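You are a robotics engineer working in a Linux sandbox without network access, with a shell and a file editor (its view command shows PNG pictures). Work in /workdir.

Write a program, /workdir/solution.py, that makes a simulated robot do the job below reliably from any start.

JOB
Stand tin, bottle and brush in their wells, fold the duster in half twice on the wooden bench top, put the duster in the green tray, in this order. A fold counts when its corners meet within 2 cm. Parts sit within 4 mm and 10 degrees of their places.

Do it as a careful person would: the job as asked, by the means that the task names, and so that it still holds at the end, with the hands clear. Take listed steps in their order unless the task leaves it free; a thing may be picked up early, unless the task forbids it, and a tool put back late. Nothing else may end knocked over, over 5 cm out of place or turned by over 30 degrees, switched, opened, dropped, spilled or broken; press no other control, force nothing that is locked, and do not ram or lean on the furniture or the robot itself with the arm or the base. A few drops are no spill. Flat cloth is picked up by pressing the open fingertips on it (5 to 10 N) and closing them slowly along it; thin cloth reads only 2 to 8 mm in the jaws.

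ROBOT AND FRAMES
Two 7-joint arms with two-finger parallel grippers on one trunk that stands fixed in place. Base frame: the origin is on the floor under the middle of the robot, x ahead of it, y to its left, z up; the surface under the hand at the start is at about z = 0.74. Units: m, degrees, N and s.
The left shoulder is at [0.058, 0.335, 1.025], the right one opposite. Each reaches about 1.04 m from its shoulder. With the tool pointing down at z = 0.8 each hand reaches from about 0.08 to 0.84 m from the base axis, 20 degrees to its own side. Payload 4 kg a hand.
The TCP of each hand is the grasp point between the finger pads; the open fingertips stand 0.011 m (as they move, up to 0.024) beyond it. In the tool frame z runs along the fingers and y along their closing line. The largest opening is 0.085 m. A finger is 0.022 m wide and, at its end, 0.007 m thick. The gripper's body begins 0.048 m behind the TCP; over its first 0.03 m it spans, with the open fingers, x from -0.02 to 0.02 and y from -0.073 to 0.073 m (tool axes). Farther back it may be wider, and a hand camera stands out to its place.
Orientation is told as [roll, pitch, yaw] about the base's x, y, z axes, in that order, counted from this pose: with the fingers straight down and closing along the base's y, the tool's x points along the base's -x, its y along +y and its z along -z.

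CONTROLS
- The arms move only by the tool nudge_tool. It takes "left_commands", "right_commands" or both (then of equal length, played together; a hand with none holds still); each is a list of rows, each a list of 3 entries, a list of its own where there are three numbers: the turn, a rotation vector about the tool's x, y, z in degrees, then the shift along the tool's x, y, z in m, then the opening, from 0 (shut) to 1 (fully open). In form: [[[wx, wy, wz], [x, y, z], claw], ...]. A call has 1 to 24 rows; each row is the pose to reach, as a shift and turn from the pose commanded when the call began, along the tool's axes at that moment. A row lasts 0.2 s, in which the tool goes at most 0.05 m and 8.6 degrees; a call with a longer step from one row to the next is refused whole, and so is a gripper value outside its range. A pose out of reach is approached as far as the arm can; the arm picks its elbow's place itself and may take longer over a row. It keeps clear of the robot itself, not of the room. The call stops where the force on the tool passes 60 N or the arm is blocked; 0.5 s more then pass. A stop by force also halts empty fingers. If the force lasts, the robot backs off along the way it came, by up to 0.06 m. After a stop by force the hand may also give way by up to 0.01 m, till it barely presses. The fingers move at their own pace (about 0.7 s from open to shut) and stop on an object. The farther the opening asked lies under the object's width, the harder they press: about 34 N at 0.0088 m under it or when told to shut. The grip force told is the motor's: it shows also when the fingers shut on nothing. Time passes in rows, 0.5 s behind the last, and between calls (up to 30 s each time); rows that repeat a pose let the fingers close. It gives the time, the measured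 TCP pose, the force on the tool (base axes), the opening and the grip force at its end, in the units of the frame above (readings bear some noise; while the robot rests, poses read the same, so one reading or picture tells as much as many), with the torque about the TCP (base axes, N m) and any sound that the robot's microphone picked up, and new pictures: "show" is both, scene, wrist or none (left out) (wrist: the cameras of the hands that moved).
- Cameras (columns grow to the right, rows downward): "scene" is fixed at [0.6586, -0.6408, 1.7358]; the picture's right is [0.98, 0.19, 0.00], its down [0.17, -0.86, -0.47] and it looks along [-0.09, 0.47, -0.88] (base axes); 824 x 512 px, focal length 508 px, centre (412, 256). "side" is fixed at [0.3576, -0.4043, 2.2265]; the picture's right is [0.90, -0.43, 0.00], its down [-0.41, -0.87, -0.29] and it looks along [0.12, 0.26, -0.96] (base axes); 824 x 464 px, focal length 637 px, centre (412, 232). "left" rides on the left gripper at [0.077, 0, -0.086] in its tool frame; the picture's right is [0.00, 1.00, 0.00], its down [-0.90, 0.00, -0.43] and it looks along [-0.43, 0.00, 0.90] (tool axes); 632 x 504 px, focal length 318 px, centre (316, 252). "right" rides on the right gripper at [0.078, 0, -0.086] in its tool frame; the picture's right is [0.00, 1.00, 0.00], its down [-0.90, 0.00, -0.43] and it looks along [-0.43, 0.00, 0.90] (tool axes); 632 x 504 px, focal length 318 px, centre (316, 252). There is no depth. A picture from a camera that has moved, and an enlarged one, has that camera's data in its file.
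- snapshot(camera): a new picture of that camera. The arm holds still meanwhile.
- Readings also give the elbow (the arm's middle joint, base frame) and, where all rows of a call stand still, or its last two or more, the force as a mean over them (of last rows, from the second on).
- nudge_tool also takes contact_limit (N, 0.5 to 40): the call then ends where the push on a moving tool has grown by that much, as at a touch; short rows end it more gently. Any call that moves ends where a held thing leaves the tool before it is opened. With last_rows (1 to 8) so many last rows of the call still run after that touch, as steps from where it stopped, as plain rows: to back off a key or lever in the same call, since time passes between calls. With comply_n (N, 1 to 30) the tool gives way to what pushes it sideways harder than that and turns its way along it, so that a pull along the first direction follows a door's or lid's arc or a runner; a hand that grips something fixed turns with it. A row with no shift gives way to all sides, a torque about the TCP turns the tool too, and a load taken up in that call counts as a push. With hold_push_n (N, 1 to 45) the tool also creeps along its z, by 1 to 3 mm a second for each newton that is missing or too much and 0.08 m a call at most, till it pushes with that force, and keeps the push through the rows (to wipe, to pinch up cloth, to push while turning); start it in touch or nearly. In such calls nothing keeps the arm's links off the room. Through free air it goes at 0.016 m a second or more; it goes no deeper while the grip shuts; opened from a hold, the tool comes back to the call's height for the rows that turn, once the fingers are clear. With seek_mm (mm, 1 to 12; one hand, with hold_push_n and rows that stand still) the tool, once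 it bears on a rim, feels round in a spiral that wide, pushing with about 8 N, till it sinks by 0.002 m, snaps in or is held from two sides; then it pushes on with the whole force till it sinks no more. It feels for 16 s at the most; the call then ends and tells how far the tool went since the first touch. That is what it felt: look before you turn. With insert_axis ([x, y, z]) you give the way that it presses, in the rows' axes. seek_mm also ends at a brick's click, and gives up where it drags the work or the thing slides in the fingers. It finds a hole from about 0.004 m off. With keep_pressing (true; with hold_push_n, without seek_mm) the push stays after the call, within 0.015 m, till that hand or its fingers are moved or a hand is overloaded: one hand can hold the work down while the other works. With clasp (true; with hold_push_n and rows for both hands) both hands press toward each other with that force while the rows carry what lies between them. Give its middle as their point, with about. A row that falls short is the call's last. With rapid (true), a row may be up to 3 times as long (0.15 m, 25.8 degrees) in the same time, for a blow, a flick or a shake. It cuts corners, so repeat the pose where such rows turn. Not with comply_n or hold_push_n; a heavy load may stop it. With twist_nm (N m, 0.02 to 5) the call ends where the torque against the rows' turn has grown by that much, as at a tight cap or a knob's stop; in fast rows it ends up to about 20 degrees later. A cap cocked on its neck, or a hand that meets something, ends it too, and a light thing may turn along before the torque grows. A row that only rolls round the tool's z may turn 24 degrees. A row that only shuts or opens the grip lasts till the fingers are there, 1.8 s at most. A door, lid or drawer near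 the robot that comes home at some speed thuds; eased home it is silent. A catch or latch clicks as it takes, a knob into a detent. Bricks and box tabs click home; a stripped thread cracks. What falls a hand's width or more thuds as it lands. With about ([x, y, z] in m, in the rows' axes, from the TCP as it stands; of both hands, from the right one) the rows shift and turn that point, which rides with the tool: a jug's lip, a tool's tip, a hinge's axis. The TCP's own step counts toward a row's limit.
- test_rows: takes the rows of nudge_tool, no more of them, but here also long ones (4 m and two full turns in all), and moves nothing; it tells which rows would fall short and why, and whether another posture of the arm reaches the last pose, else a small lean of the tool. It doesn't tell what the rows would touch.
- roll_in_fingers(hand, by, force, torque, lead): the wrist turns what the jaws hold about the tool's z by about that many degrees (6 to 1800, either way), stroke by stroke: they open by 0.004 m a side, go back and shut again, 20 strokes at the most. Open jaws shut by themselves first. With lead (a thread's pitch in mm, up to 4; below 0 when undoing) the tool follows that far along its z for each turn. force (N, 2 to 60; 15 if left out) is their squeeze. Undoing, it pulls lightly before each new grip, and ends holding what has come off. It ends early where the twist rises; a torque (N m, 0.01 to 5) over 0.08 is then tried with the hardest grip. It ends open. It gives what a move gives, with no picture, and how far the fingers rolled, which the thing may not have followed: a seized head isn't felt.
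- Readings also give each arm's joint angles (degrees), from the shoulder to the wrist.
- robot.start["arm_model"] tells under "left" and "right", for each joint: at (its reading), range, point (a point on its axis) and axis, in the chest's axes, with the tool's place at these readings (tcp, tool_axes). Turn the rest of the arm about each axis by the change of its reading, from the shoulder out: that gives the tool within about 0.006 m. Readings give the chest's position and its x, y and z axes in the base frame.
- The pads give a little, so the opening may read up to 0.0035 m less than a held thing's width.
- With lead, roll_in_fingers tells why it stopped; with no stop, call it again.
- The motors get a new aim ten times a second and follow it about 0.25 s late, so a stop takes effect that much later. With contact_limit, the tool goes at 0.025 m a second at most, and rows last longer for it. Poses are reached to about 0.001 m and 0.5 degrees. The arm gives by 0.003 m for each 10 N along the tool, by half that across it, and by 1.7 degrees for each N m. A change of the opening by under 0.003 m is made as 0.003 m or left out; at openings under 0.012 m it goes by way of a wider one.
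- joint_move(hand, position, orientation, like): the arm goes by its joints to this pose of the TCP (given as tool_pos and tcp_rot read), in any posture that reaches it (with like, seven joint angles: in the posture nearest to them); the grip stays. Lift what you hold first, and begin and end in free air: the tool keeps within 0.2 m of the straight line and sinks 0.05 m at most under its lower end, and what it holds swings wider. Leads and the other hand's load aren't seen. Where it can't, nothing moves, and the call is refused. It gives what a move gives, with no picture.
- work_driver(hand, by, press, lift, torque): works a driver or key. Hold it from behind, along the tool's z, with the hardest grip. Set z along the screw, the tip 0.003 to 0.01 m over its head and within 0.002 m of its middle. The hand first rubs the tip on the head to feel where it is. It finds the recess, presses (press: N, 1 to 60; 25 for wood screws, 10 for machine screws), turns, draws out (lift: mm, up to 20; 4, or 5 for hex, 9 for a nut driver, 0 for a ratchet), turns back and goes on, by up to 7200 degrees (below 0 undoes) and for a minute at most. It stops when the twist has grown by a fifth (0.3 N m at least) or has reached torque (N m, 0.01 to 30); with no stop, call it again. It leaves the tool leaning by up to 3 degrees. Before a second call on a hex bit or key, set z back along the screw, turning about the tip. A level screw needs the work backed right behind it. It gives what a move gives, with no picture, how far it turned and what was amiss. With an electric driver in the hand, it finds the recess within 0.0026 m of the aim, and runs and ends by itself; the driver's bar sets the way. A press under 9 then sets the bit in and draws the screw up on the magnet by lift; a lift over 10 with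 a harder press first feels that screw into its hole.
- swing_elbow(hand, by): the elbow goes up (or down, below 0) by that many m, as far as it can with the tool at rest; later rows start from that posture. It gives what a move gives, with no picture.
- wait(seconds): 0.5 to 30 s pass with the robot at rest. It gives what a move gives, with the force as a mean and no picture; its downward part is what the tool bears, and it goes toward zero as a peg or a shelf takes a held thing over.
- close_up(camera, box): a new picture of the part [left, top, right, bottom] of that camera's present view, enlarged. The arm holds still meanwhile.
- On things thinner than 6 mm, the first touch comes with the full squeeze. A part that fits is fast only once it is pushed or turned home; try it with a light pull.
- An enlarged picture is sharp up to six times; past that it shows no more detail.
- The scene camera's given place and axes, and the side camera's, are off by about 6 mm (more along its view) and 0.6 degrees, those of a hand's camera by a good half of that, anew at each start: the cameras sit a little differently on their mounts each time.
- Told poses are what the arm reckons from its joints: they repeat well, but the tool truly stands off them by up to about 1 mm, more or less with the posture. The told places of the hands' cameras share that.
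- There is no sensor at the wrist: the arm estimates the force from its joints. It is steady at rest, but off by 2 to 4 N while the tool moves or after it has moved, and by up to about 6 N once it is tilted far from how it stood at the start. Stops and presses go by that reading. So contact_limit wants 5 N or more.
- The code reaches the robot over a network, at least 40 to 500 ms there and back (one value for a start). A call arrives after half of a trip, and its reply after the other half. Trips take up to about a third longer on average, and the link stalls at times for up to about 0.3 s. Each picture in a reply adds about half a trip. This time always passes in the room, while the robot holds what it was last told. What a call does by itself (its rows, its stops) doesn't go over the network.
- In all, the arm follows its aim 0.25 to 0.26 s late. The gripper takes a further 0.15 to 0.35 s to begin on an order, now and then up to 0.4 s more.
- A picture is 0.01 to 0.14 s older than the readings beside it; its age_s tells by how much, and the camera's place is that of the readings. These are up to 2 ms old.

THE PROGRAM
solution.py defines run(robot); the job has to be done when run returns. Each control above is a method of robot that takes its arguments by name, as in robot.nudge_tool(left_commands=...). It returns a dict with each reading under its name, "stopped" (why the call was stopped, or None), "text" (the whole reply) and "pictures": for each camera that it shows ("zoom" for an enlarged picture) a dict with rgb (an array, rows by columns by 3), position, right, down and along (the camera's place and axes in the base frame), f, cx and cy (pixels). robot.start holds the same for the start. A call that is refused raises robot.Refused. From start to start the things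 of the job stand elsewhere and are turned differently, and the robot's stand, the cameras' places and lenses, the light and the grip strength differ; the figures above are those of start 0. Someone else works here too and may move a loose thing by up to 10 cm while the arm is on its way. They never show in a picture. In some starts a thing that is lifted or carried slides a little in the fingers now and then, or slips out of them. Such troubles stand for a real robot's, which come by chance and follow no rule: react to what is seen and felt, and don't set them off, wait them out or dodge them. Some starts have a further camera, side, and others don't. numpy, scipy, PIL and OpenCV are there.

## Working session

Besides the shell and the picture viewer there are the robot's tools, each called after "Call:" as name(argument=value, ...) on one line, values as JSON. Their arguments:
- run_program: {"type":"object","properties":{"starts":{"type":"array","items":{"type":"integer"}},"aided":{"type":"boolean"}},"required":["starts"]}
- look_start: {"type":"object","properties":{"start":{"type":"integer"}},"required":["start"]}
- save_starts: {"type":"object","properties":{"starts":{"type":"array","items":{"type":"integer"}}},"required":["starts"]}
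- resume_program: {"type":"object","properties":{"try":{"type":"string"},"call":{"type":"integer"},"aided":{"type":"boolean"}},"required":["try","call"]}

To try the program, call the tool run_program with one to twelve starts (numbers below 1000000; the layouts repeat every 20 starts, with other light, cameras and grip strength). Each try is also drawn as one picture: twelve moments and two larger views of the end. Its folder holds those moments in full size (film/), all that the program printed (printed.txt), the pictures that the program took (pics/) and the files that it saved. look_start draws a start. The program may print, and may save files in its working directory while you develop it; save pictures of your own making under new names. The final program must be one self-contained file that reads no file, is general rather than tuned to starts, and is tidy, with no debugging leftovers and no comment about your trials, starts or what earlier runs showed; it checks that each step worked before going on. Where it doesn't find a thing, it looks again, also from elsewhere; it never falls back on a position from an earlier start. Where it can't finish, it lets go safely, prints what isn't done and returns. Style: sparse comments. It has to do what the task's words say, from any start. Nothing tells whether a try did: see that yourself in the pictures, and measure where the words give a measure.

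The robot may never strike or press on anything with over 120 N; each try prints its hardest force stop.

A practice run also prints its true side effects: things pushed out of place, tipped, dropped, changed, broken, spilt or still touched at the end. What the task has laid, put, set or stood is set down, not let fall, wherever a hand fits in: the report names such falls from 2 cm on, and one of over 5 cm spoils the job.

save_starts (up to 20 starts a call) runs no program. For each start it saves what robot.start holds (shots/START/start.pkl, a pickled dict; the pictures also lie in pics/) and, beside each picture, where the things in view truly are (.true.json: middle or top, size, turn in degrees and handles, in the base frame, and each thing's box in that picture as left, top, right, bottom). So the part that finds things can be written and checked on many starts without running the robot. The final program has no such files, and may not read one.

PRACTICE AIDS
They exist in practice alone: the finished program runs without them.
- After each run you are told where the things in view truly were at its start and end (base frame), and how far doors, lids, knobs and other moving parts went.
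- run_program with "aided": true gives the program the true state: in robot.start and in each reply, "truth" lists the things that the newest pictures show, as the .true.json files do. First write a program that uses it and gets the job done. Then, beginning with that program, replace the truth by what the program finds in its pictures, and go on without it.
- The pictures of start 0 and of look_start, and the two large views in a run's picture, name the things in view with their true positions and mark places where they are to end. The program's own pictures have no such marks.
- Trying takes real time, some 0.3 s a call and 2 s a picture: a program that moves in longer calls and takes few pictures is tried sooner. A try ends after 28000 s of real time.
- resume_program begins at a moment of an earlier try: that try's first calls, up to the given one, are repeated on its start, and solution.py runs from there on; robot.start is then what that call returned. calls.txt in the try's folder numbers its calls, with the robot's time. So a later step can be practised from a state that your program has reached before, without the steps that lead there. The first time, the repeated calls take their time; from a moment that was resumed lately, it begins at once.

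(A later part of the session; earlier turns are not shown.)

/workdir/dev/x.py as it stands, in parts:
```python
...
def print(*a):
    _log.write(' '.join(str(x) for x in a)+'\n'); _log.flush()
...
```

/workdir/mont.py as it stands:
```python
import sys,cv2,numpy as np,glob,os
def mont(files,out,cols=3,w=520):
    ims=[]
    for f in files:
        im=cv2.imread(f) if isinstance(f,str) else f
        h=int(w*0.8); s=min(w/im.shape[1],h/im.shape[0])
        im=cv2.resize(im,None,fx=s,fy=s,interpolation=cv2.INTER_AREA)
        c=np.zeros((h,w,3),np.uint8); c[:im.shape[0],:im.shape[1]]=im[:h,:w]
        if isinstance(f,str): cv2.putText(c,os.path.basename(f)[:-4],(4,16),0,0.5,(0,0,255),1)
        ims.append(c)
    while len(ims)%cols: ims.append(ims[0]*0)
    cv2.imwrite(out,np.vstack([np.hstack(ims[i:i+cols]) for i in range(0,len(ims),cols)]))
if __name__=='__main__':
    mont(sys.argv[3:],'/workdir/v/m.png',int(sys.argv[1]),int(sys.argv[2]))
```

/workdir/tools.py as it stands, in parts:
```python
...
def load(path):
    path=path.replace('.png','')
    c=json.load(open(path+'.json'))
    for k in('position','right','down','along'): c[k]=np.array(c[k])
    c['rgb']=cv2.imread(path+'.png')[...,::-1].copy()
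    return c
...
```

View /workdir/v/m.png

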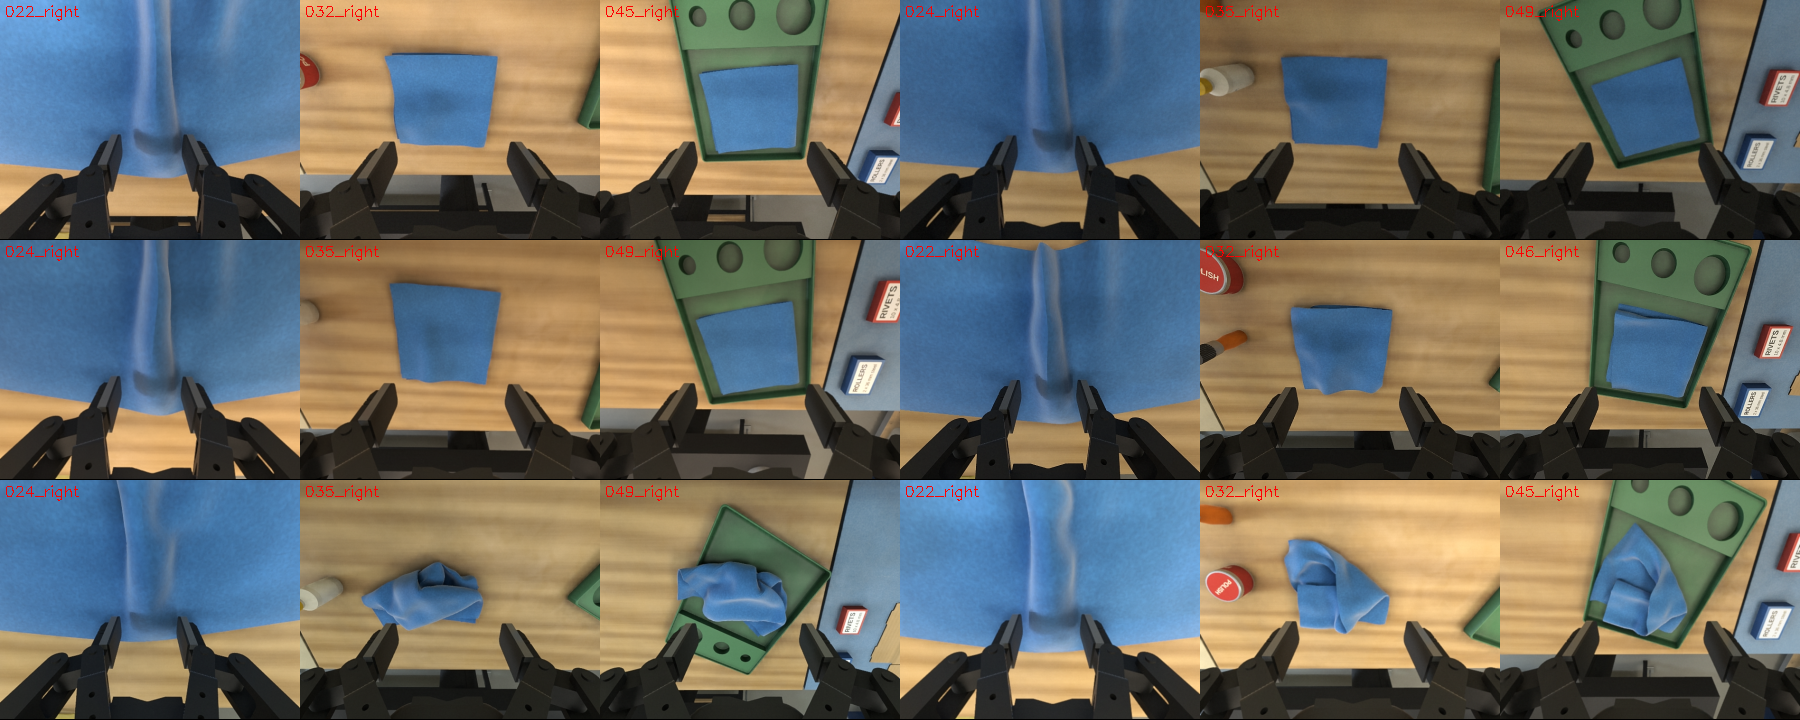

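```bash
cd /workdir && ls && ls dev && cat dev/m.py
```

```text
__pycache__
dev
dump.py
mk.sh
mont.py
pics
rep.sh
runs
shots
show.sh
solution.py
start0
tools.py
v
base.py
e1.py
e10.py
e11.py
e12.py
e13.py
e2.py
e3.py
e4.py
e5.py
e6.py
e7.py
e8.py
e9.py
m.py
x.py
import numpy as np
import cv2
from scipy.spatial.transform import Rotation

Z = np.array([0.0, 0.0, 1.0])
DOWN = np.diag([-1.0, 1.0, -1.0])
HANDS = ('left', 'right')
SIGN = {'left': 1, 'right': -1}
JAWS = 0.085
BENCH = 0.74


def unit(v):
    v = np.asarray(v, float)
    return v / np.linalg.norm(v)


def heading(degrees):
    return np.array([np.cos(np.radians(degrees)), np.sin(np.radians(degrees)), 0.0])


def bearing(v):
    return float(np.degrees(np.arctan2(v[1], v[0])))


def wrap(degrees, period=360):
    return (degrees + period / 2) % period - period / 2


def at(p, z):
    return np.array([p[0], p[1], z], float)


def spin(rotvec):
    return Rotation.from_rotvec(rotvec, degrees=True).as_matrix()


class Pose:
    """A hand's place, its yaw, the lean of its fingers (degrees, toward a level direction) and its opening."""

    def __init__(self, p, yaw, lean=(0, 0, 0), gap=JAWS):
        self.p, self.yaw, self.lean, self.gap = np.array(p, float), yaw, np.array(lean, float), gap

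    def but(self, **changes):
        return Pose(**{**vars(self), **changes})

    def moved(self, shift):
        return self.but(p=self.p + shift)

    def toward(self, other, t):
        return Pose(**{k: v + (getattr(other, k) - v) * t for k, v in vars(self).items()})

    @property
    def axes(self):
        return spin(np.cross(self.lean, Z)) @ spin(Z * self.yaw) @ DOWN


class Arms:
    def __init__(self, robot):
        self.robot = robot
        self.state = dict(robot.start)
        self.gap = {h: JAWS if self.state[h + '_gripper_force'] < 5 else 0.0 for h in HANDS}

    def call(self, name, **arguments):
        reply = getattr(self.robot, name)(**arguments)
        self.state.update(reply)
        return reply

    def width(self, hand):
        return self.state[hand + '_width']

    def azimuth(self, hand, p):
        return bearing(np.asarray(p) - [0.06, 0.33 * SIGN[hand], 0])

    def pose(self, hand):
        p = np.array(self.state[hand + '_tool_pos'])
        axes = Rotation.from_euler('xyz', self.state[hand + '_tcp_rot'], degrees=True).as_matrix() @ DOWN
        level = at(axes[:, 2], 0)
        size = np.linalg.norm(level)
        lean = level / max(size, 1e-9) * np.degrees(np.arctan2(size, -axes[2, 2]))
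        yaw = bearing(-(spin(np.cross(lean, Z)).T @ axes)[:, 0])
        rough = self.azimuth(hand, p) + SIGN[hand] * (180 - self.state[hand + '_joint angles'][6])
        return Pose(p, rough + wrap(yaw - rough), lean, self.gap[hand])

    def trace(self, start, poses, step=0.045, turn=8.0):
        rows = []
        for end in poses:
            angle = abs(end.yaw - start.yaw) + np.linalg.norm(end.lean - start.lean)
            count = max(1, int(np.ceil(max(np.linalg.norm(end.p - start.p) / step, angle / turn))))
            rows += [start.toward(end, (i + 1) / count) for i in range(count)]
            start = end
        return rows

    def commands(self, hand, rows):
        now = self.pose(hand)
        back = now.axes.T
        return [[Rotation.from_matrix(back @ row.axes).as_rotvec(degrees=True).tolist(),
                 (back @ (row.p - now.p)).tolist(), float(np.clip(row.gap / JAWS, 0, 1))] for row in rows]

    def play(self, tracks, **options):
        count = max(map(len, tracks.values()))
        tracks = {h: rows + rows[-1:] * (count - len(rows)) for h, rows in tracks.items()}
        for first in range(0, count, 24):
            part = {h: rows[first:first + 24] for h, rows in tracks.items()}
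            commands = {h + '_commands': self.commands(h, rows) for h, rows in part.items()}
            self.gap.update({h: rows[-1].gap for h, rows in part.items()})
            stopped = self.call('nudge_tool', **commands, **options)['stopped']
            if stopped:
                print('STOP', stopped)
                return stopped
        return None

    def move(self, hand, *poses, step=0.045, turn=8.0, **options):
        return self.play({hand: self.trace(self.pose(hand), poses, step, turn)}, **options)

    def move_both(self, *pairs, step=0.045):
        tracks = {h: [] for h in HANDS}
        last = {h: self.pose(h) for h in HANDS}
        for pair in pairs:
            count = max(len(self.trace(last[h], [pair[h]], step)) for h in HANDS)
            for h in HANDS:
                tracks[h] += [last[h].toward(pair[h], (i + 1) / count) for i in range(count)]
            last = pair
        return self.play(tracks)

    def snap(self, camera):
        return self.call('snapshot', camera=camera)['pictures'][camera]
```

```bash
cd /workdir && cat dev/x.py && cat dev/e13.py && cat tools.py rep.sh mk.sh
```

```text
_log=open('log.txt','w')
def print(*a):
    _log.write(' '.join(str(x) for x in a)+'\n'); _log.flush()
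def variant():
    import os,re
    return int(re.search(r'start(\d+)', os.getcwd()).group(1))//20
def thing(a,name): return next(t for t in a.state['truth'] if t['name']==name)
def dus(a,tag=''):
    try: t=thing(a,'duster')
    except StopIteration:
        print(tag,'not seen'); return
    C=np.array(t['own_corners'])
    D=lambda i,j: round(1000*np.linalg.norm(C[i]-C[j]))
    print(f"{a.state['time']:.0f}s",tag,' '.join('(%d %d %d)'%tuple(np.round((c-[0,0,.74])*1000)) for c in C),'top',round((t['top_z']-.74)*1000),'| 03:',D(0,3),'12:',D(1,2),'01:',D(0,1),'23:',D(2,3),'02:',D(0,2),'13:',D(1,3),'w',a.width('left'),a.width('right'))
    return C
def proj(c, P):
    d = np.asarray(P, float) - c['position']
    z = d @ c['along']
    return np.stack([c['cx']+c['f']*(d @ c['right'])/z, c['cy']+c['f']*(d @ c['down'])/z], -1)
L=0.315
def pinch(a, poses, push=7, n=8, slide=None):
    a.play({h:[p.but(p=at(p.p,a.pose(h).p[2]-0.005*(i+1)/3)) for i in range(3)] for h,p in poses.items()}, hold_push_n=push)
    tr={}
    for h in poses:
        p=a.pose(h); s=np.zeros(3) if slide is None else slide[h]
        tr[h]=[p.but(gap=p.gap*max(0,1-i/n)).moved(s*min(1,i/n)) for i in range(1,n+3)]
    a.play(tr, hold_push_n=push)
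    settle(a,poses)
def settle(a,hs):
    W=lambda:[(a.width(h),a.state[h+'_gripper_force'],round(a.state[h+'_wrist_force'][2])) for h in hs]
    w0=W()
    a.play({h:[a.pose(h).moved(Z*0.002)]*3 for h in hs})
    print('settle',w0,W())
def fold1(a, ctr, w=0.04, ins=0.02, bias=0.0, low=0.036, drag=0.03):
    C = np.array(thing(a,'duster')['own_corners']); C[:,2]=BENCH
    mid={'left':(C[3]+C[0])/2,'right':(C[2]+C[1])/2}
    side=unit(mid['left']-mid['right']); far=np.cross(side,Z)
    P={h:Pose(at(mid[h]-side*SIGN[h]*ins-far*bias,0.77),bearing(far)+SIGN[h]*90,gap=w) for h in HANDS}
    a.move_both({h:P[h].moved(Z*0.12) for h in HANDS},P)
    pinch(a,P)
    c=(mid['left']+mid['right'])/2
    hang=L/2-w/2+0.024
    def both(p,far):
        side=np.cross(Z,far)
        return {h:Pose(p+side*SIGN[h]*(L/2-ins),bearing(far)+SIGN[h]*90,gap=0) for h in HANDS}
    X=np.array([1.,0,0])
    end=at(ctr,BENCH+low)+X*(L/4-0.008)
    F=lambda t: print(t,a.state['left_wrist_force'],a.state['right_wrist_force'],a.width('left'),a.width('right'),round(np.linalg.norm(a.pose('left').p-a.pose('right').p),4))
    a.move_both(both(at(c,BENCH+hang+0.035),far),step=0.025)
    a.move_both(both(at(end-X*0.21,BENCH+hang+0.035),X),step=0.025)
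    dus(a,'hang1')
    a.move_both(both(at(end-X*0.17,BENCH+hang-0.01),X),both(end-X*(drag+0.012)+Z*0.01,X),both(end-X*drag,X),both(end,X),step=0.02)
    a.play({h:[a.pose(h).but(gap=0.042)]*2 for h in HANDS})
    a.move_both({h:a.pose(h).moved(Z*0.05+X*0.02) for h in HANDS},step=0.03)
    return dus(a,'fold1')

X=np.array([1.,0,0]); Y=np.array([0,1.,0])
def fold2(a,w=0.06,lean=45,ins=0.014,push=10,bias=0.0,endyaw=-180):
    h='right'
    C=np.array(thing(a,'duster')['corners']); C[:,2]=BENCH
    C=C[np.argsort(C[:,0])]
    crease=C[2:].mean(0)
    P=Pose(at(crease-X*ins+Y*bias,0.77),-180,gap=w)
    a.move_both({'left':Pose([0.33,0.30,0.93],15,heading(-50)*35),'right':P.moved(Z*0.06)})
    a.move(h,P); pinch(a,{h:P},push=push); dus(a,'pinch')
    p=a.pose(h)
    D=unit([1,-1,0]); N=unit([1,1,0])
    top=BENCH+0.223+0.04
    a.move(h,p.but(p=at(p.p-X*0.04,top),lean=X*lean),step=0.02); dus(a,'hang')
    end=at([0.60,-0.01],BENCH+0.036)
    s=p.but(p=at(end-D*0.30,top),yaw=-135,lean=N*lean)
    a.move(h,s,step=0.025)
    a.move(h,s.but(p=at(end-D*0.22,top-0.08)),p.but(p=end-D*0.03,yaw=endyaw,lean=(0,0,0)),p.but(p=end,yaw=endyaw,lean=(0,0,0)),step=0.02)
    p=a.pose(h).but(gap=0.042)
    a.move(h,p,p,p.moved(Z*0.05-Y*0.02),Pose([0.55,0.03,0.90],-180),step=0.035)
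    a.snap('right'); return dus(a,'fold2')
def fit_yaw(a,h,p,yaw,period=180):
    mid=a.azimuth(h,p)+SIGN[h]*180
    return mid+wrap(yaw-mid,period)
def reach(g): return np.sqrt(0.0573**2-(g/2-0.005)**2)-0.0328
def tip_pose(tip,inward,tilt,gap,yaw):
    P=Pose(tip,yaw,inward*tilt,gap); t=np.radians(tilt)
    c=inward*np.cos(t)+Z*np.sin(t)
    return P.moved(-P.axes[:,2]*reach(gap)+c*gap/2)
def tip_of(P,inward):
    t=np.radians(np.linalg.norm(P.lean)); c=inward*np.cos(t)+Z*np.sin(t)
    return P.p+P.axes[:,2]*reach(P.gap)-c*P.gap/2
def lay(a,h,spine,inward,yaw,tilt,floor,length=0.158,run=0.05,pic=None,low=0.012):
    top=floor+length+0.05
    end=tip_pose(at(spine+inward*0.008,floor+low),inward,tilt,0,yaw)
    s=Pose(at(end.p+inward*(length+run+0.02),top),yaw,gap=0)
    a.move(h,s,step=0.025); dus(a,'hang')
    if pic: a.snap(pic)
    m=s.but(p=at(s.p-inward*0.04,top-0.055),lean=inward*tilt*0.2)
    a.move(h,m,end.moved(inward*0.035+Z*0.008),end.moved(inward*0.02),end,step=0.018)
    tip=tip_of(end,inward)
    a.play({h:[tip_pose(tip,inward,tilt,g,yaw) for g in (0.008,0.016,0.024,0.03,0.03)]})
    p=a.pose(h)
    a.move(h,p.moved(-p.axes[:,2]*0.04),step=0.012)
def scoop(a,h,edge,inward,yaw,tilt,gap=0.04,under=0.006):
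    tip=at(edge+inward*under,BENCH+0.0015+0.007*np.sin(np.radians(tilt)))
    P=tip_pose(tip,inward,tilt,gap,yaw)
    a.move(h,P.moved(-inward*0.03+Z*0.03),P.moved(-inward*0.025),step=0.03)
    a.move(h,P,step=0.006)
    gs=np.linspace(gap,0,9)
    rows=[tip_pose(tip,inward,tilt,g0,yaw).but(gap=g1) for g0,g1 in zip(gs,gs[1:])]
    rows+=[tip_pose(tip+Z*0.001,inward,tilt,0.004,yaw).but(gap=0)]*4
    a.play({h:rows}); print('scoop',a.width(h),a.state[h+'_gripper_force'],a.state[h+'_wrist_force'])
def seed(a,h,w=0.08,ins=0.014):
    C=np.array(thing(a,'duster')['corners']); C[:,2]=BENCH
    C=C[np.argsort(C[:,0])]
    crease=C[2:].mean(0)
    P=Pose(at(crease-X*ins,BENCH+reach(w)+0.008),-180,gap=w)
    a.move_both({'left':Pose([0.33,0.30,0.93],15,heading(-50)*35),'right':P.moved(Z*0.06)})
    a.move(h,P); pinch(a,{h:P},push=10); 
    p=a.pose(h).moved(Z*0.006)
    a.move(h,p,p.but(gap=0.035),p.but(gap=0.035),p.but(gap=0.035).moved(Z*0.05)); dus(a,'seeded')
    return crease
def run(robot):
    a=Arms(robot); k=variant()%6
    tray=thing(a,'green tray'); d=thing(a,'duster')
    low,off,zp,tilt,low2=[(0.028,0.05,0.034,40,0.008),(0.028,0.05,0.037,40,0.008),(0.030,0.04,0.034,40,0.008),(0.027,0.06,0.036,45,0.008),(0.028,0.035,0.034,35,0.008),(0.030,0.05,0.034,30,0.007)][k]
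    print('VARIANT',low,off,zp,tilt,low2,d['own_corners'])
    yc=d['centre'][1]
    fold1(a,[0.52,yc],low=low)
    h='right'
    crease=seed(a,h)
    Q=Pose(at(crease-X*(0.16-off),BENCH+zp),-180,gap=0.05)
    a.move(h,Q.moved(Z*0.05),Q); a.snap('right')
    a.move(h,*[Q.but(gap=g) for g in (0.03,0.015,0,0,0)]); dus(a,'pinch2')
    p=a.pose(h)
    a.move(h,p.but(p=at(p.p,BENCH+0.21)),step=0.02)
    lay(a,h,np.array([0.50,yc-0.03,0]),Y,-180,tilt,BENCH,low=low2)
    a.move(h,Pose([0.55,yc+0.03,0.90],-180)); a.snap('right'); O=dus(a,'fold2')
    C=np.array(thing(a,'duster')['corners']); print(C.tolist()); C[:,2]=BENCH
    S=C[np.argsort(C[:,1])[:2]]; S=S[np.argsort(S[:,0])]
    along=unit(S[1]-S[0]); inward=np.cross(Z,along)
    yaw=fit_yaw(a,h,S[0],bearing(inward)+90,360)
    off=0.06
    scoop(a,h,S[0]+along*off,inward,yaw,40,under=0.009)
    p=a.pose(h)
    p=p.but(p=at(p.p+inward*0.09,BENCH+0.21),lean=(0,0,0))
    a.move(h,p,step=0.02)
    tx=heading(tray['yaw']); ctr=at(np.array(tray['centre'])-tx*0.04,0.744)
    back=heading(90+wrap(tray['yaw'],180))
    lay(a,h,ctr-back*0.078-np.cross(back,Z)*(0.079-off),back,p.yaw+wrap(bearing(back)-bearing(inward)),min(tilt,40),0.744,low=low2+0.001)
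    a.move(h,Pose(at(ctr+X*0.03,0.92),-180))
    a.snap('right'); dus(a,'end')
import json,cv2,numpy as np,pickle,glob,os
def load(path):
    path=path.replace('.png','')
    c=json.load(open(path+'.json'))
    for k in('position','right','down','along'): c[k]=np.array(c[k])
    c['rgb']=cv2.imread(path+'.png')[...,::-1].copy()
    return c
def proj(c,P):
    d=np.asarray(P,float)-c['position']; z=d@c['along']
    return np.stack([c['cx']+c['f']*(d@c['right'])/z,c['cy']+c['f']*(d@c['down'])/z],-1)
def ortho(c,ctr,half,z,res=0.0005,yaw=0):
    n=int(2*half/res); a=(np.arange(n)-n/2+.5)*res
    U,V=np.meshgrid(a,-a); cs,sn=np.cos(np.radians(yaw)),np.sin(np.radians(yaw))
    P=np.stack([ctr[0]+cs*U-sn*V,ctr[1]+sn*U+cs*V,U*0+z],-1)
    uv=proj(c,P).astype(np.float32)-0.5
    return cv2.remap(c['rgb'],uv[...,0],uv[...,1],cv2.INTER_LINEAR)
def sv(name,rgb): cv2.imwrite('/workdir/v/'+name+'.png',rgb[...,::-1])
#!/bin/bash
# rep.sh RUN cols width [grep -v patterns]
cd /workdir; date; n=$1; c=${2:-6}; w=${3:-300}
D=$(ls -d runs/${n}_start* | sort -t t -k3 -n)
for d in $D; do echo == $d; grep -v -e '^\[\[' -e settle -e hang1 $d/log.txt; done
python3 mont.py $c $w $(for d in $D; do ls $d/pics/*.png | grep -v /000_ | tail -$c; done)
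#!/bin/bash
cd /workdir; cat "$@" > solution.py; python3 -m py_compile solution.py
```

View /workdir/start0/pics/000_scene.png

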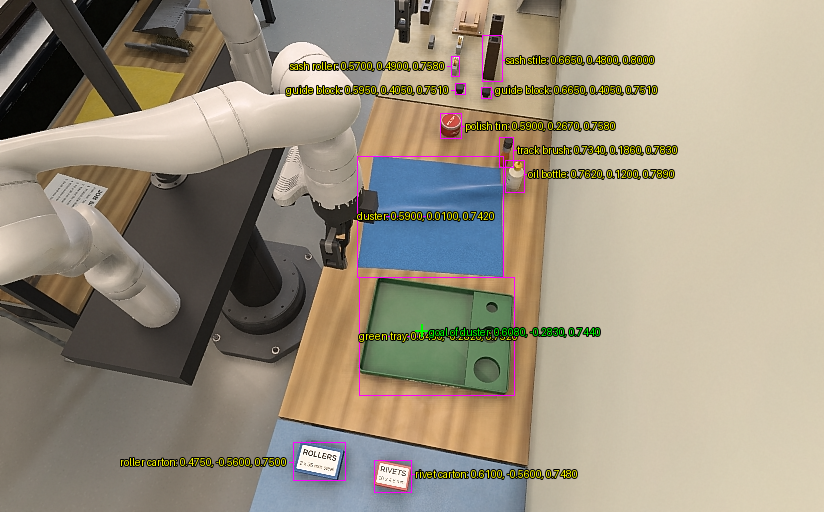

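```bash
cd /workdir && ls runs && cat shots/0/pics/000_scene.true.json 2>/dev/null | head -c 4000 || ls shots/0; ls shots/0 shots/0/*
```

```text
002_start0
003_start0
004_start12
004_start32
004_start52
004_start72
005_start112
005_start12
005_start32
005_start52
005_start72
005_start92
006_start112
006_start12
006_start32
006_start52
006_start72
006_start92
007_start12
007_start32
007_start52
008_start12
009_start12
010_start12
011_start12
012_start112
012_start12
012_start32
012_start52
012_start72
012_start92
013_start112
013_start12
013_start32
013_start52
013_start72
013_start92
014_start112
014_start12
014_start32
014_start52
014_start72
014_start92
015_start112
015_start12
015_start32
015_start52
015_start72
015_start92
016_start0
016_start117
016_start29
016_start59
016_start63
016_start98
{"time_s": 0.0, "things": [{"name": "green tray", "centre": [0.648, -0.282, 0.752], "size": [0.29, 0.206, 0.024], "yaw": 2.0, "tilt": 0, "foot_top_z": [0.74, 0.764], "box": [359, 277, 514, 395]}, {"name": "polish tin", "centre": [0.59, 0.267, 0.758], "size": [0.05, 0.05, 0.037], "yaw": 67.0, "tilt": 0, "foot_top_z": [0.74, 0.777], "box": [440, 113, 461, 138]}, {"name": "oil bottle", "centre": [0.762, 0.12, 0.789], "size": [0.034, 0.034, 0.098], "yaw": -82.0, "tilt": 0, "foot_top_z": [0.74, 0.838], "box": [505, 160, 524, 192]}, {"name": "track brush", "centre": [0.734, 0.186, 0.783], "size": [0.022, 0.022, 0.086], "yaw": 8.0, "tilt": 0, "foot_top_z": [0.74, 0.826], "box": [499, 137, 513, 167]}, {"name": "duster", "centre": [0.59, 0.01, 0.742], "corners": [[0.415, 0.15, 0.741], [0.448, -0.161, 0.741], [0.765, -0.126, 0.742], [0.729, 0.17, 0.741]], "top_z": 0.763, "own_corners": [[0.415, 0.15, 0.741], [0.448, -0.161, 0.741], [0.765, -0.126, 0.742], [0.729, 0.17, 0.741]], "lies_open":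 0.98, "box": [357, 156, 503, 277]}, {"name": "wooden bench top", "top": [0.612, -0.075, 0.74], "size": [0.825, 0.453], "yaw": 90.0}, {"name": "green tray", "top": [0.608, -0.283, 0.744], "size": [0.2, 0.196], "yaw": 2.0}, {"name": "guide block", "centre": [0.595, 0.405, 0.751], "size": [0.022, 0.022, 0.022], "yaw": -90.0, "tilt": 0, "foot_top_z": [0.74, 0.762], "box": [455, 83, 465, 94]}, {"name": "guide block", "centre": [0.665, 0.405, 0.751], "size": [0.022, 0.022, 0.022], "yaw": -90.0, "tilt": 0, "foot_top_z": [0.74, 0.762], "box": [481, 87, 491, 98]}, {"name": "sash stile", "centre": [0.665, 0.48, 0.8], "size": [0.032, 0.026, 0.12], "yaw": -180.0, "tilt": 0, "foot_top_z": [0.74, 0.86], "box": [482, 35, 502, 81]}, {"name": "sash roller", "centre": [0.57, 0.49, 0.758], "size": [0.05, 0.014, 0.037], "yaw": -90.0, "tilt": 0, "foot_top_z": [0.74, 0.777], "box": [451, 56, 459, 76]}, {"name": "roller carton", "centre": [0.475, -0.56, 0.75], "size": [0.08, 0.05, 0.02], "yaw": 0.0, "tilt": 0, "foot_top_z": [0.74, 0.76], "box": [293, 442, 345, 480]}, {"name": "rivet carton", "centre": [0.61, -0.56, 0.748], "size": [0.06, 0.04, 0.017], "yaw": 0.0, "tilt": 0, "foot_top_z": [0.74, 0.757], "box": [374, 460, 411, 492]}]}shots/0/start.pkl

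shots/0:
pics
start.pkl

shots/0/pics:
000_left.json
000_left.png
000_left.true.json
000_right.json
000_right.png
000_right.true.json
000_scene.json
000_scene.png
000_scene.true.json
000_side.json
000_side.png
000_side.true.json
```

```bash
cd /workdir && cat > lay.py <<'E'
import json,glob,numpy as np
def things(s):
    T={}
    for f in glob.glob(f'/workdir/shots/{s}/pics/*.true.json'):
        for t in json.load(open(f))['things']:
            k=t['name']+('_top' if 'top' in t and t['name']=='green tray' else '')
            T.setdefault(k,t)
    return T
if __name__=='__main__':
  SL=np.array([.058,.335]);SR=np.array([.058,-.335])
  for s in range(20):
    T=things(s); tr=T['green tray']; y=np.radians(tr['yaw']); R=np.array([[np.cos(y),-np.sin(y)],[np.sin(y),np.cos(y)]])
    b=T['wooden bench top']['top']
    o=f"{s:2d} bench {b[0]:.2f} {b[1]:.2f} tray {tr['centre'][0]:.2f} {tr['centre'][1]:.2f} {tr['yaw']:4.0f} dus {T['duster']['centre'][0]:.2f} {T['duster']['centre'][1]:.2f}|"
    for n,w in(('polish tin',-.061),('oil bottle',.012),('track brush',.072)):
        W=np.array(tr['centre'][:2])+R@[.101,w]
        if n not in T: o+=' ?'; continue
        p=np.array(T[n]['centre'][:2])
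        o+=f" ({p[0]:.2f} {p[1]:.2f}) L{np.linalg.norm(p-SL):.2f} R{np.linalg.norm(p-SR):.2f} wL{np.linalg.norm(W-SL):.2f} wR{np.linalg.norm(W-SR):.2f}|"
    print(o)
E
python3 lay.py; ls runs/002_start0/pics runs/003_start0/pics
```

```text
 0 bench 0.61 -0.07 tray 0.65 -0.28    2 dus 0.59 0.01| (0.59 0.27) L0.54 R0.80 wL0.97 wR0.69| (0.76 0.12) L0.74 R0.84 wL0.92 wR0.69| (0.73 0.19) L0.69 R0.85 wL0.88 wR0.70|
 1 bench 0.46 -0.03 tray 0.47 -0.29  -12 dus 0.44 0.06| (0.59 0.32) L0.53 R0.84 wL0.86 wR0.50| (0.46 0.26) L0.41 R0.72 wL0.82 wR0.51| (0.66 0.09) L0.65 R0.74 wL0.78 wR0.53|
 2 bench 0.46 -0.07 tray 0.46 -0.29  175 dus 0.44 0.01| (0.62 0.13) L0.60 R0.73 wL0.63 wR0.32| (0.59 0.28) L0.54 R0.82 wL0.70 wR0.30| (0.45 0.23) L0.40 R0.68 wL0.75 wR0.29|
 3 bench 0.56 -0.03 tray 0.58 -0.29  -12 dus 0.51 0.08| (0.65 0.28) L0.59 R0.85 wL0.93 wR0.61| (0.73 0.18) L0.69 R0.85 wL0.89 wR0.62| (0.56 0.29) L0.50 R0.80 wL0.86 wR0.64|
 4 bench 0.56 -0.03 tray 0.57 -0.29  -13 dus 0.54 0.06| (0.64 0.30) L0.58 R0.86 wL0.93 wR0.60| (0.75 0.12) L0.72 R0.82 wL0.88 wR0.61| (0.40 0.24) L0.35 R0.66 wL0.85 wR0.63|
 5 bench 0.46 0.07 tray 0.56 -0.17  -87 dus 0.45 0.21| (0.54 0.39) L0.48 R0.87 wL0.76 wR0.45| (0.66 0.43) L0.61 R0.97 wL0.80 wR0.52| (0.65 0.35) L0.59 R0.90 wL0.84 wR0.58|
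 6 bench 0.56 -0.03 tray 0.60 -0.27   81 dus 0.54 0.06| (0.72 0.24) L0.67 R0.88 wL0.80 wR0.64| (0.44 0.27) L0.39 R0.72 wL0.74 wR0.58| (0.61 0.29) L0.55 R0.83 wL0.69 wR0.52|
 7 bench 0.51 0.07 tray 0.50 -0.21   28 dus 0.49 0.16| (0.67 0.39) L0.61 R0.95 wL0.79 wR0.58| (0.51 0.34) L0.45 R0.82 wL0.72 wR0.56| (0.59 0.39) L0.53 R0.90 wL0.66 wR0.56|
 8 bench 0.46 0.03 tray 0.44 -0.25   33 dus 0.44 0.11| (0.62 0.30) L0.57 R0.85 wL0.77 wR0.51| (0.29 0.29) L0.24 R0.67 wL0.70 wR0.48| (0.43 0.29) L0.38 R0.73 wL0.64 wR0.47|
 9 bench 0.51 -0.12 tray 0.50 -0.37   17 dus 0.49 -0.04| (0.58 0.28) L0.52 R0.80 wL0.93 wR0.56| (0.58 0.15) L0.56 R0.72 wL0.86 wR0.54| (0.67 0.17) L0.64 R0.80 wL0.80 wR0.52|
10 bench 0.51 0.03 tray 0.51 -0.24 -115 dus 0.49 0.11| (0.60 0.31) L0.54 R0.84 wL0.73 wR0.35| (0.41 0.28) L0.36 R0.71 wL0.79 wR0.42| (0.54 0.38) L0.48 R0.86 wL0.84 wR0.47|
11 bench 0.56 0.03 tray 0.59 -0.26  -25 dus 0.54 0.11| (0.74 0.30) L0.68 R0.93 wL0.92 wR0.60| (0.50 0.34) L0.44 R0.81 wL0.89 wR0.63| (0.66 0.37) L0.60 R0.93 wL0.87 wR0.66|
12 bench 0.56 -0.03 tray 0.58 -0.26  -11 dus 0.55 0.07| (0.67 0.29) L0.61 R0.87 wL0.91 wR0.61| (0.44 0.34) L0.38 R0.77 wL0.86 wR0.63| (0.63 0.36) L0.57 R0.90 wL0.83 wR0.65|
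13 bench 0.56 -0.03 tray 0.57 -0.30   78 dus 0.53 0.09| (0.67 0.29) L0.62 R0.88 wL0.80 wR0.60| (0.55 0.25) L0.50 R0.76 wL0.74 wR0.54| (0.61 0.33) L0.55 R0.86 wL0.69 wR0.48|
14 bench 0.46 -0.07 tray 0.50 -0.32    3 dus 0.42 0.02| (0.57 0.22) L0.52 R0.76 wL0.89 wR0.54| (0.46 0.24) L0.41 R0.70 wL0.83 wR0.54| (0.64 0.12) L0.62 R0.73 wL0.79 wR0.54|
15 bench 0.46 0.03 tray 0.42 -0.21   16 dus 0.42 0.10| (0.65 0.25) L0.60 R0.83 wL0.74 wR0.48| (0.38 0.35) L0.32 R0.76 wL0.68 wR0.48| (0.47 0.29) L0.41 R0.74 wL0.62 wR0.49|
16 bench 0.56 -0.12 tray 0.56 -0.40   -7 dus 0.52 -0.06| (0.48 0.17) L0.45 R0.66 wL1.00 wR0.61| (0.74 -0.04) L0.77 R0.74 wL0.95 wR0.61| (0.69 0.16) L0.66 R0.80 wL0.91 wR0.61|
17 bench 0.56 -0.03 tray 0.53 -0.28  -21 dus 0.54 0.06| (0.54 0.28) L0.49 R0.78 wL0.89 wR0.55| (0.74 0.24) L0.69 R0.90 wL0.86 wR0.57| (0.64 0.27) L0.58 R0.84 wL0.83 wR0.60|
18 bench 0.56 -0.07 tray 0.59 -0.33  150 dus 0.54 0.01| (0.76 0.19) L0.71 R0.87 wL0.74 wR0.49| (0.54 0.25) L0.49 R0.75 wL0.76 wR0.44| (0.73 0.03) L0.74 R0.76 wL0.79 wR0.41|
19 bench 0.56 -0.03 tray 0.52 -0.29    8 dus 0.52 0.05| (0.74 0.27) L0.68 R0.91 wL0.88 wR0.57| (0.59 0.30) L0.53 R0.83 wL0.82 wR0.56| (0.75 0.18) L0.70 R0.86 wL0.77 wR0.56|
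runs/002_start0/pics:
000_left.json
000_left.png
000_right.json
000_right.png
000_scene.json
000_scene.png
000_side.json
000_side.png
002_right.json
002_right.png
003_zoom.json
003_zoom.png
006_right.json
006_right.png
008_right.json
008_right.png
010_right.json
010_right.png
013_left.json
013_left.png
014_zoom.json
014_zoom.png
015_zoom.json
015_zoom.png
016_zoom.json
016_zoom.png
017_scene.json
017_scene.png
018_zoom.json
018_zoom.png
019_side.json
019_side.png

runs/003_start0/pics:
000_left.json
000_left.png
000_right.json
000_right.png
000_scene.json
000_scene.png
000_side.json
000_side.png
002_right.json
002_right.png
004_right.json
004_right.png
009_right.json
009_right.png
011_right.json
011_right.png
012_scene.json
012_scene.png
013_zoom.json
013_zoom.png
015_right.json
015_right.png
016_zoom.json
016_zoom.png
017_left.json
017_left.png
```

```bash
cd /workdir && python3 mont.py 3 630 runs/002_start0/pics/002_right.png runs/002_start0/pics/006_right.png runs/002_start0/pics/013_left.png runs/002_start0/pics/014_zoom.png runs/002_start0/pics/015_zoom.png runs/002_start0/pics/016_zoom.png runs/003_start0/pics/011_right.png runs/003_start0/pics/013_zoom.png runs/003_start0/pics/017_left.png
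```

```text
(no output)
```

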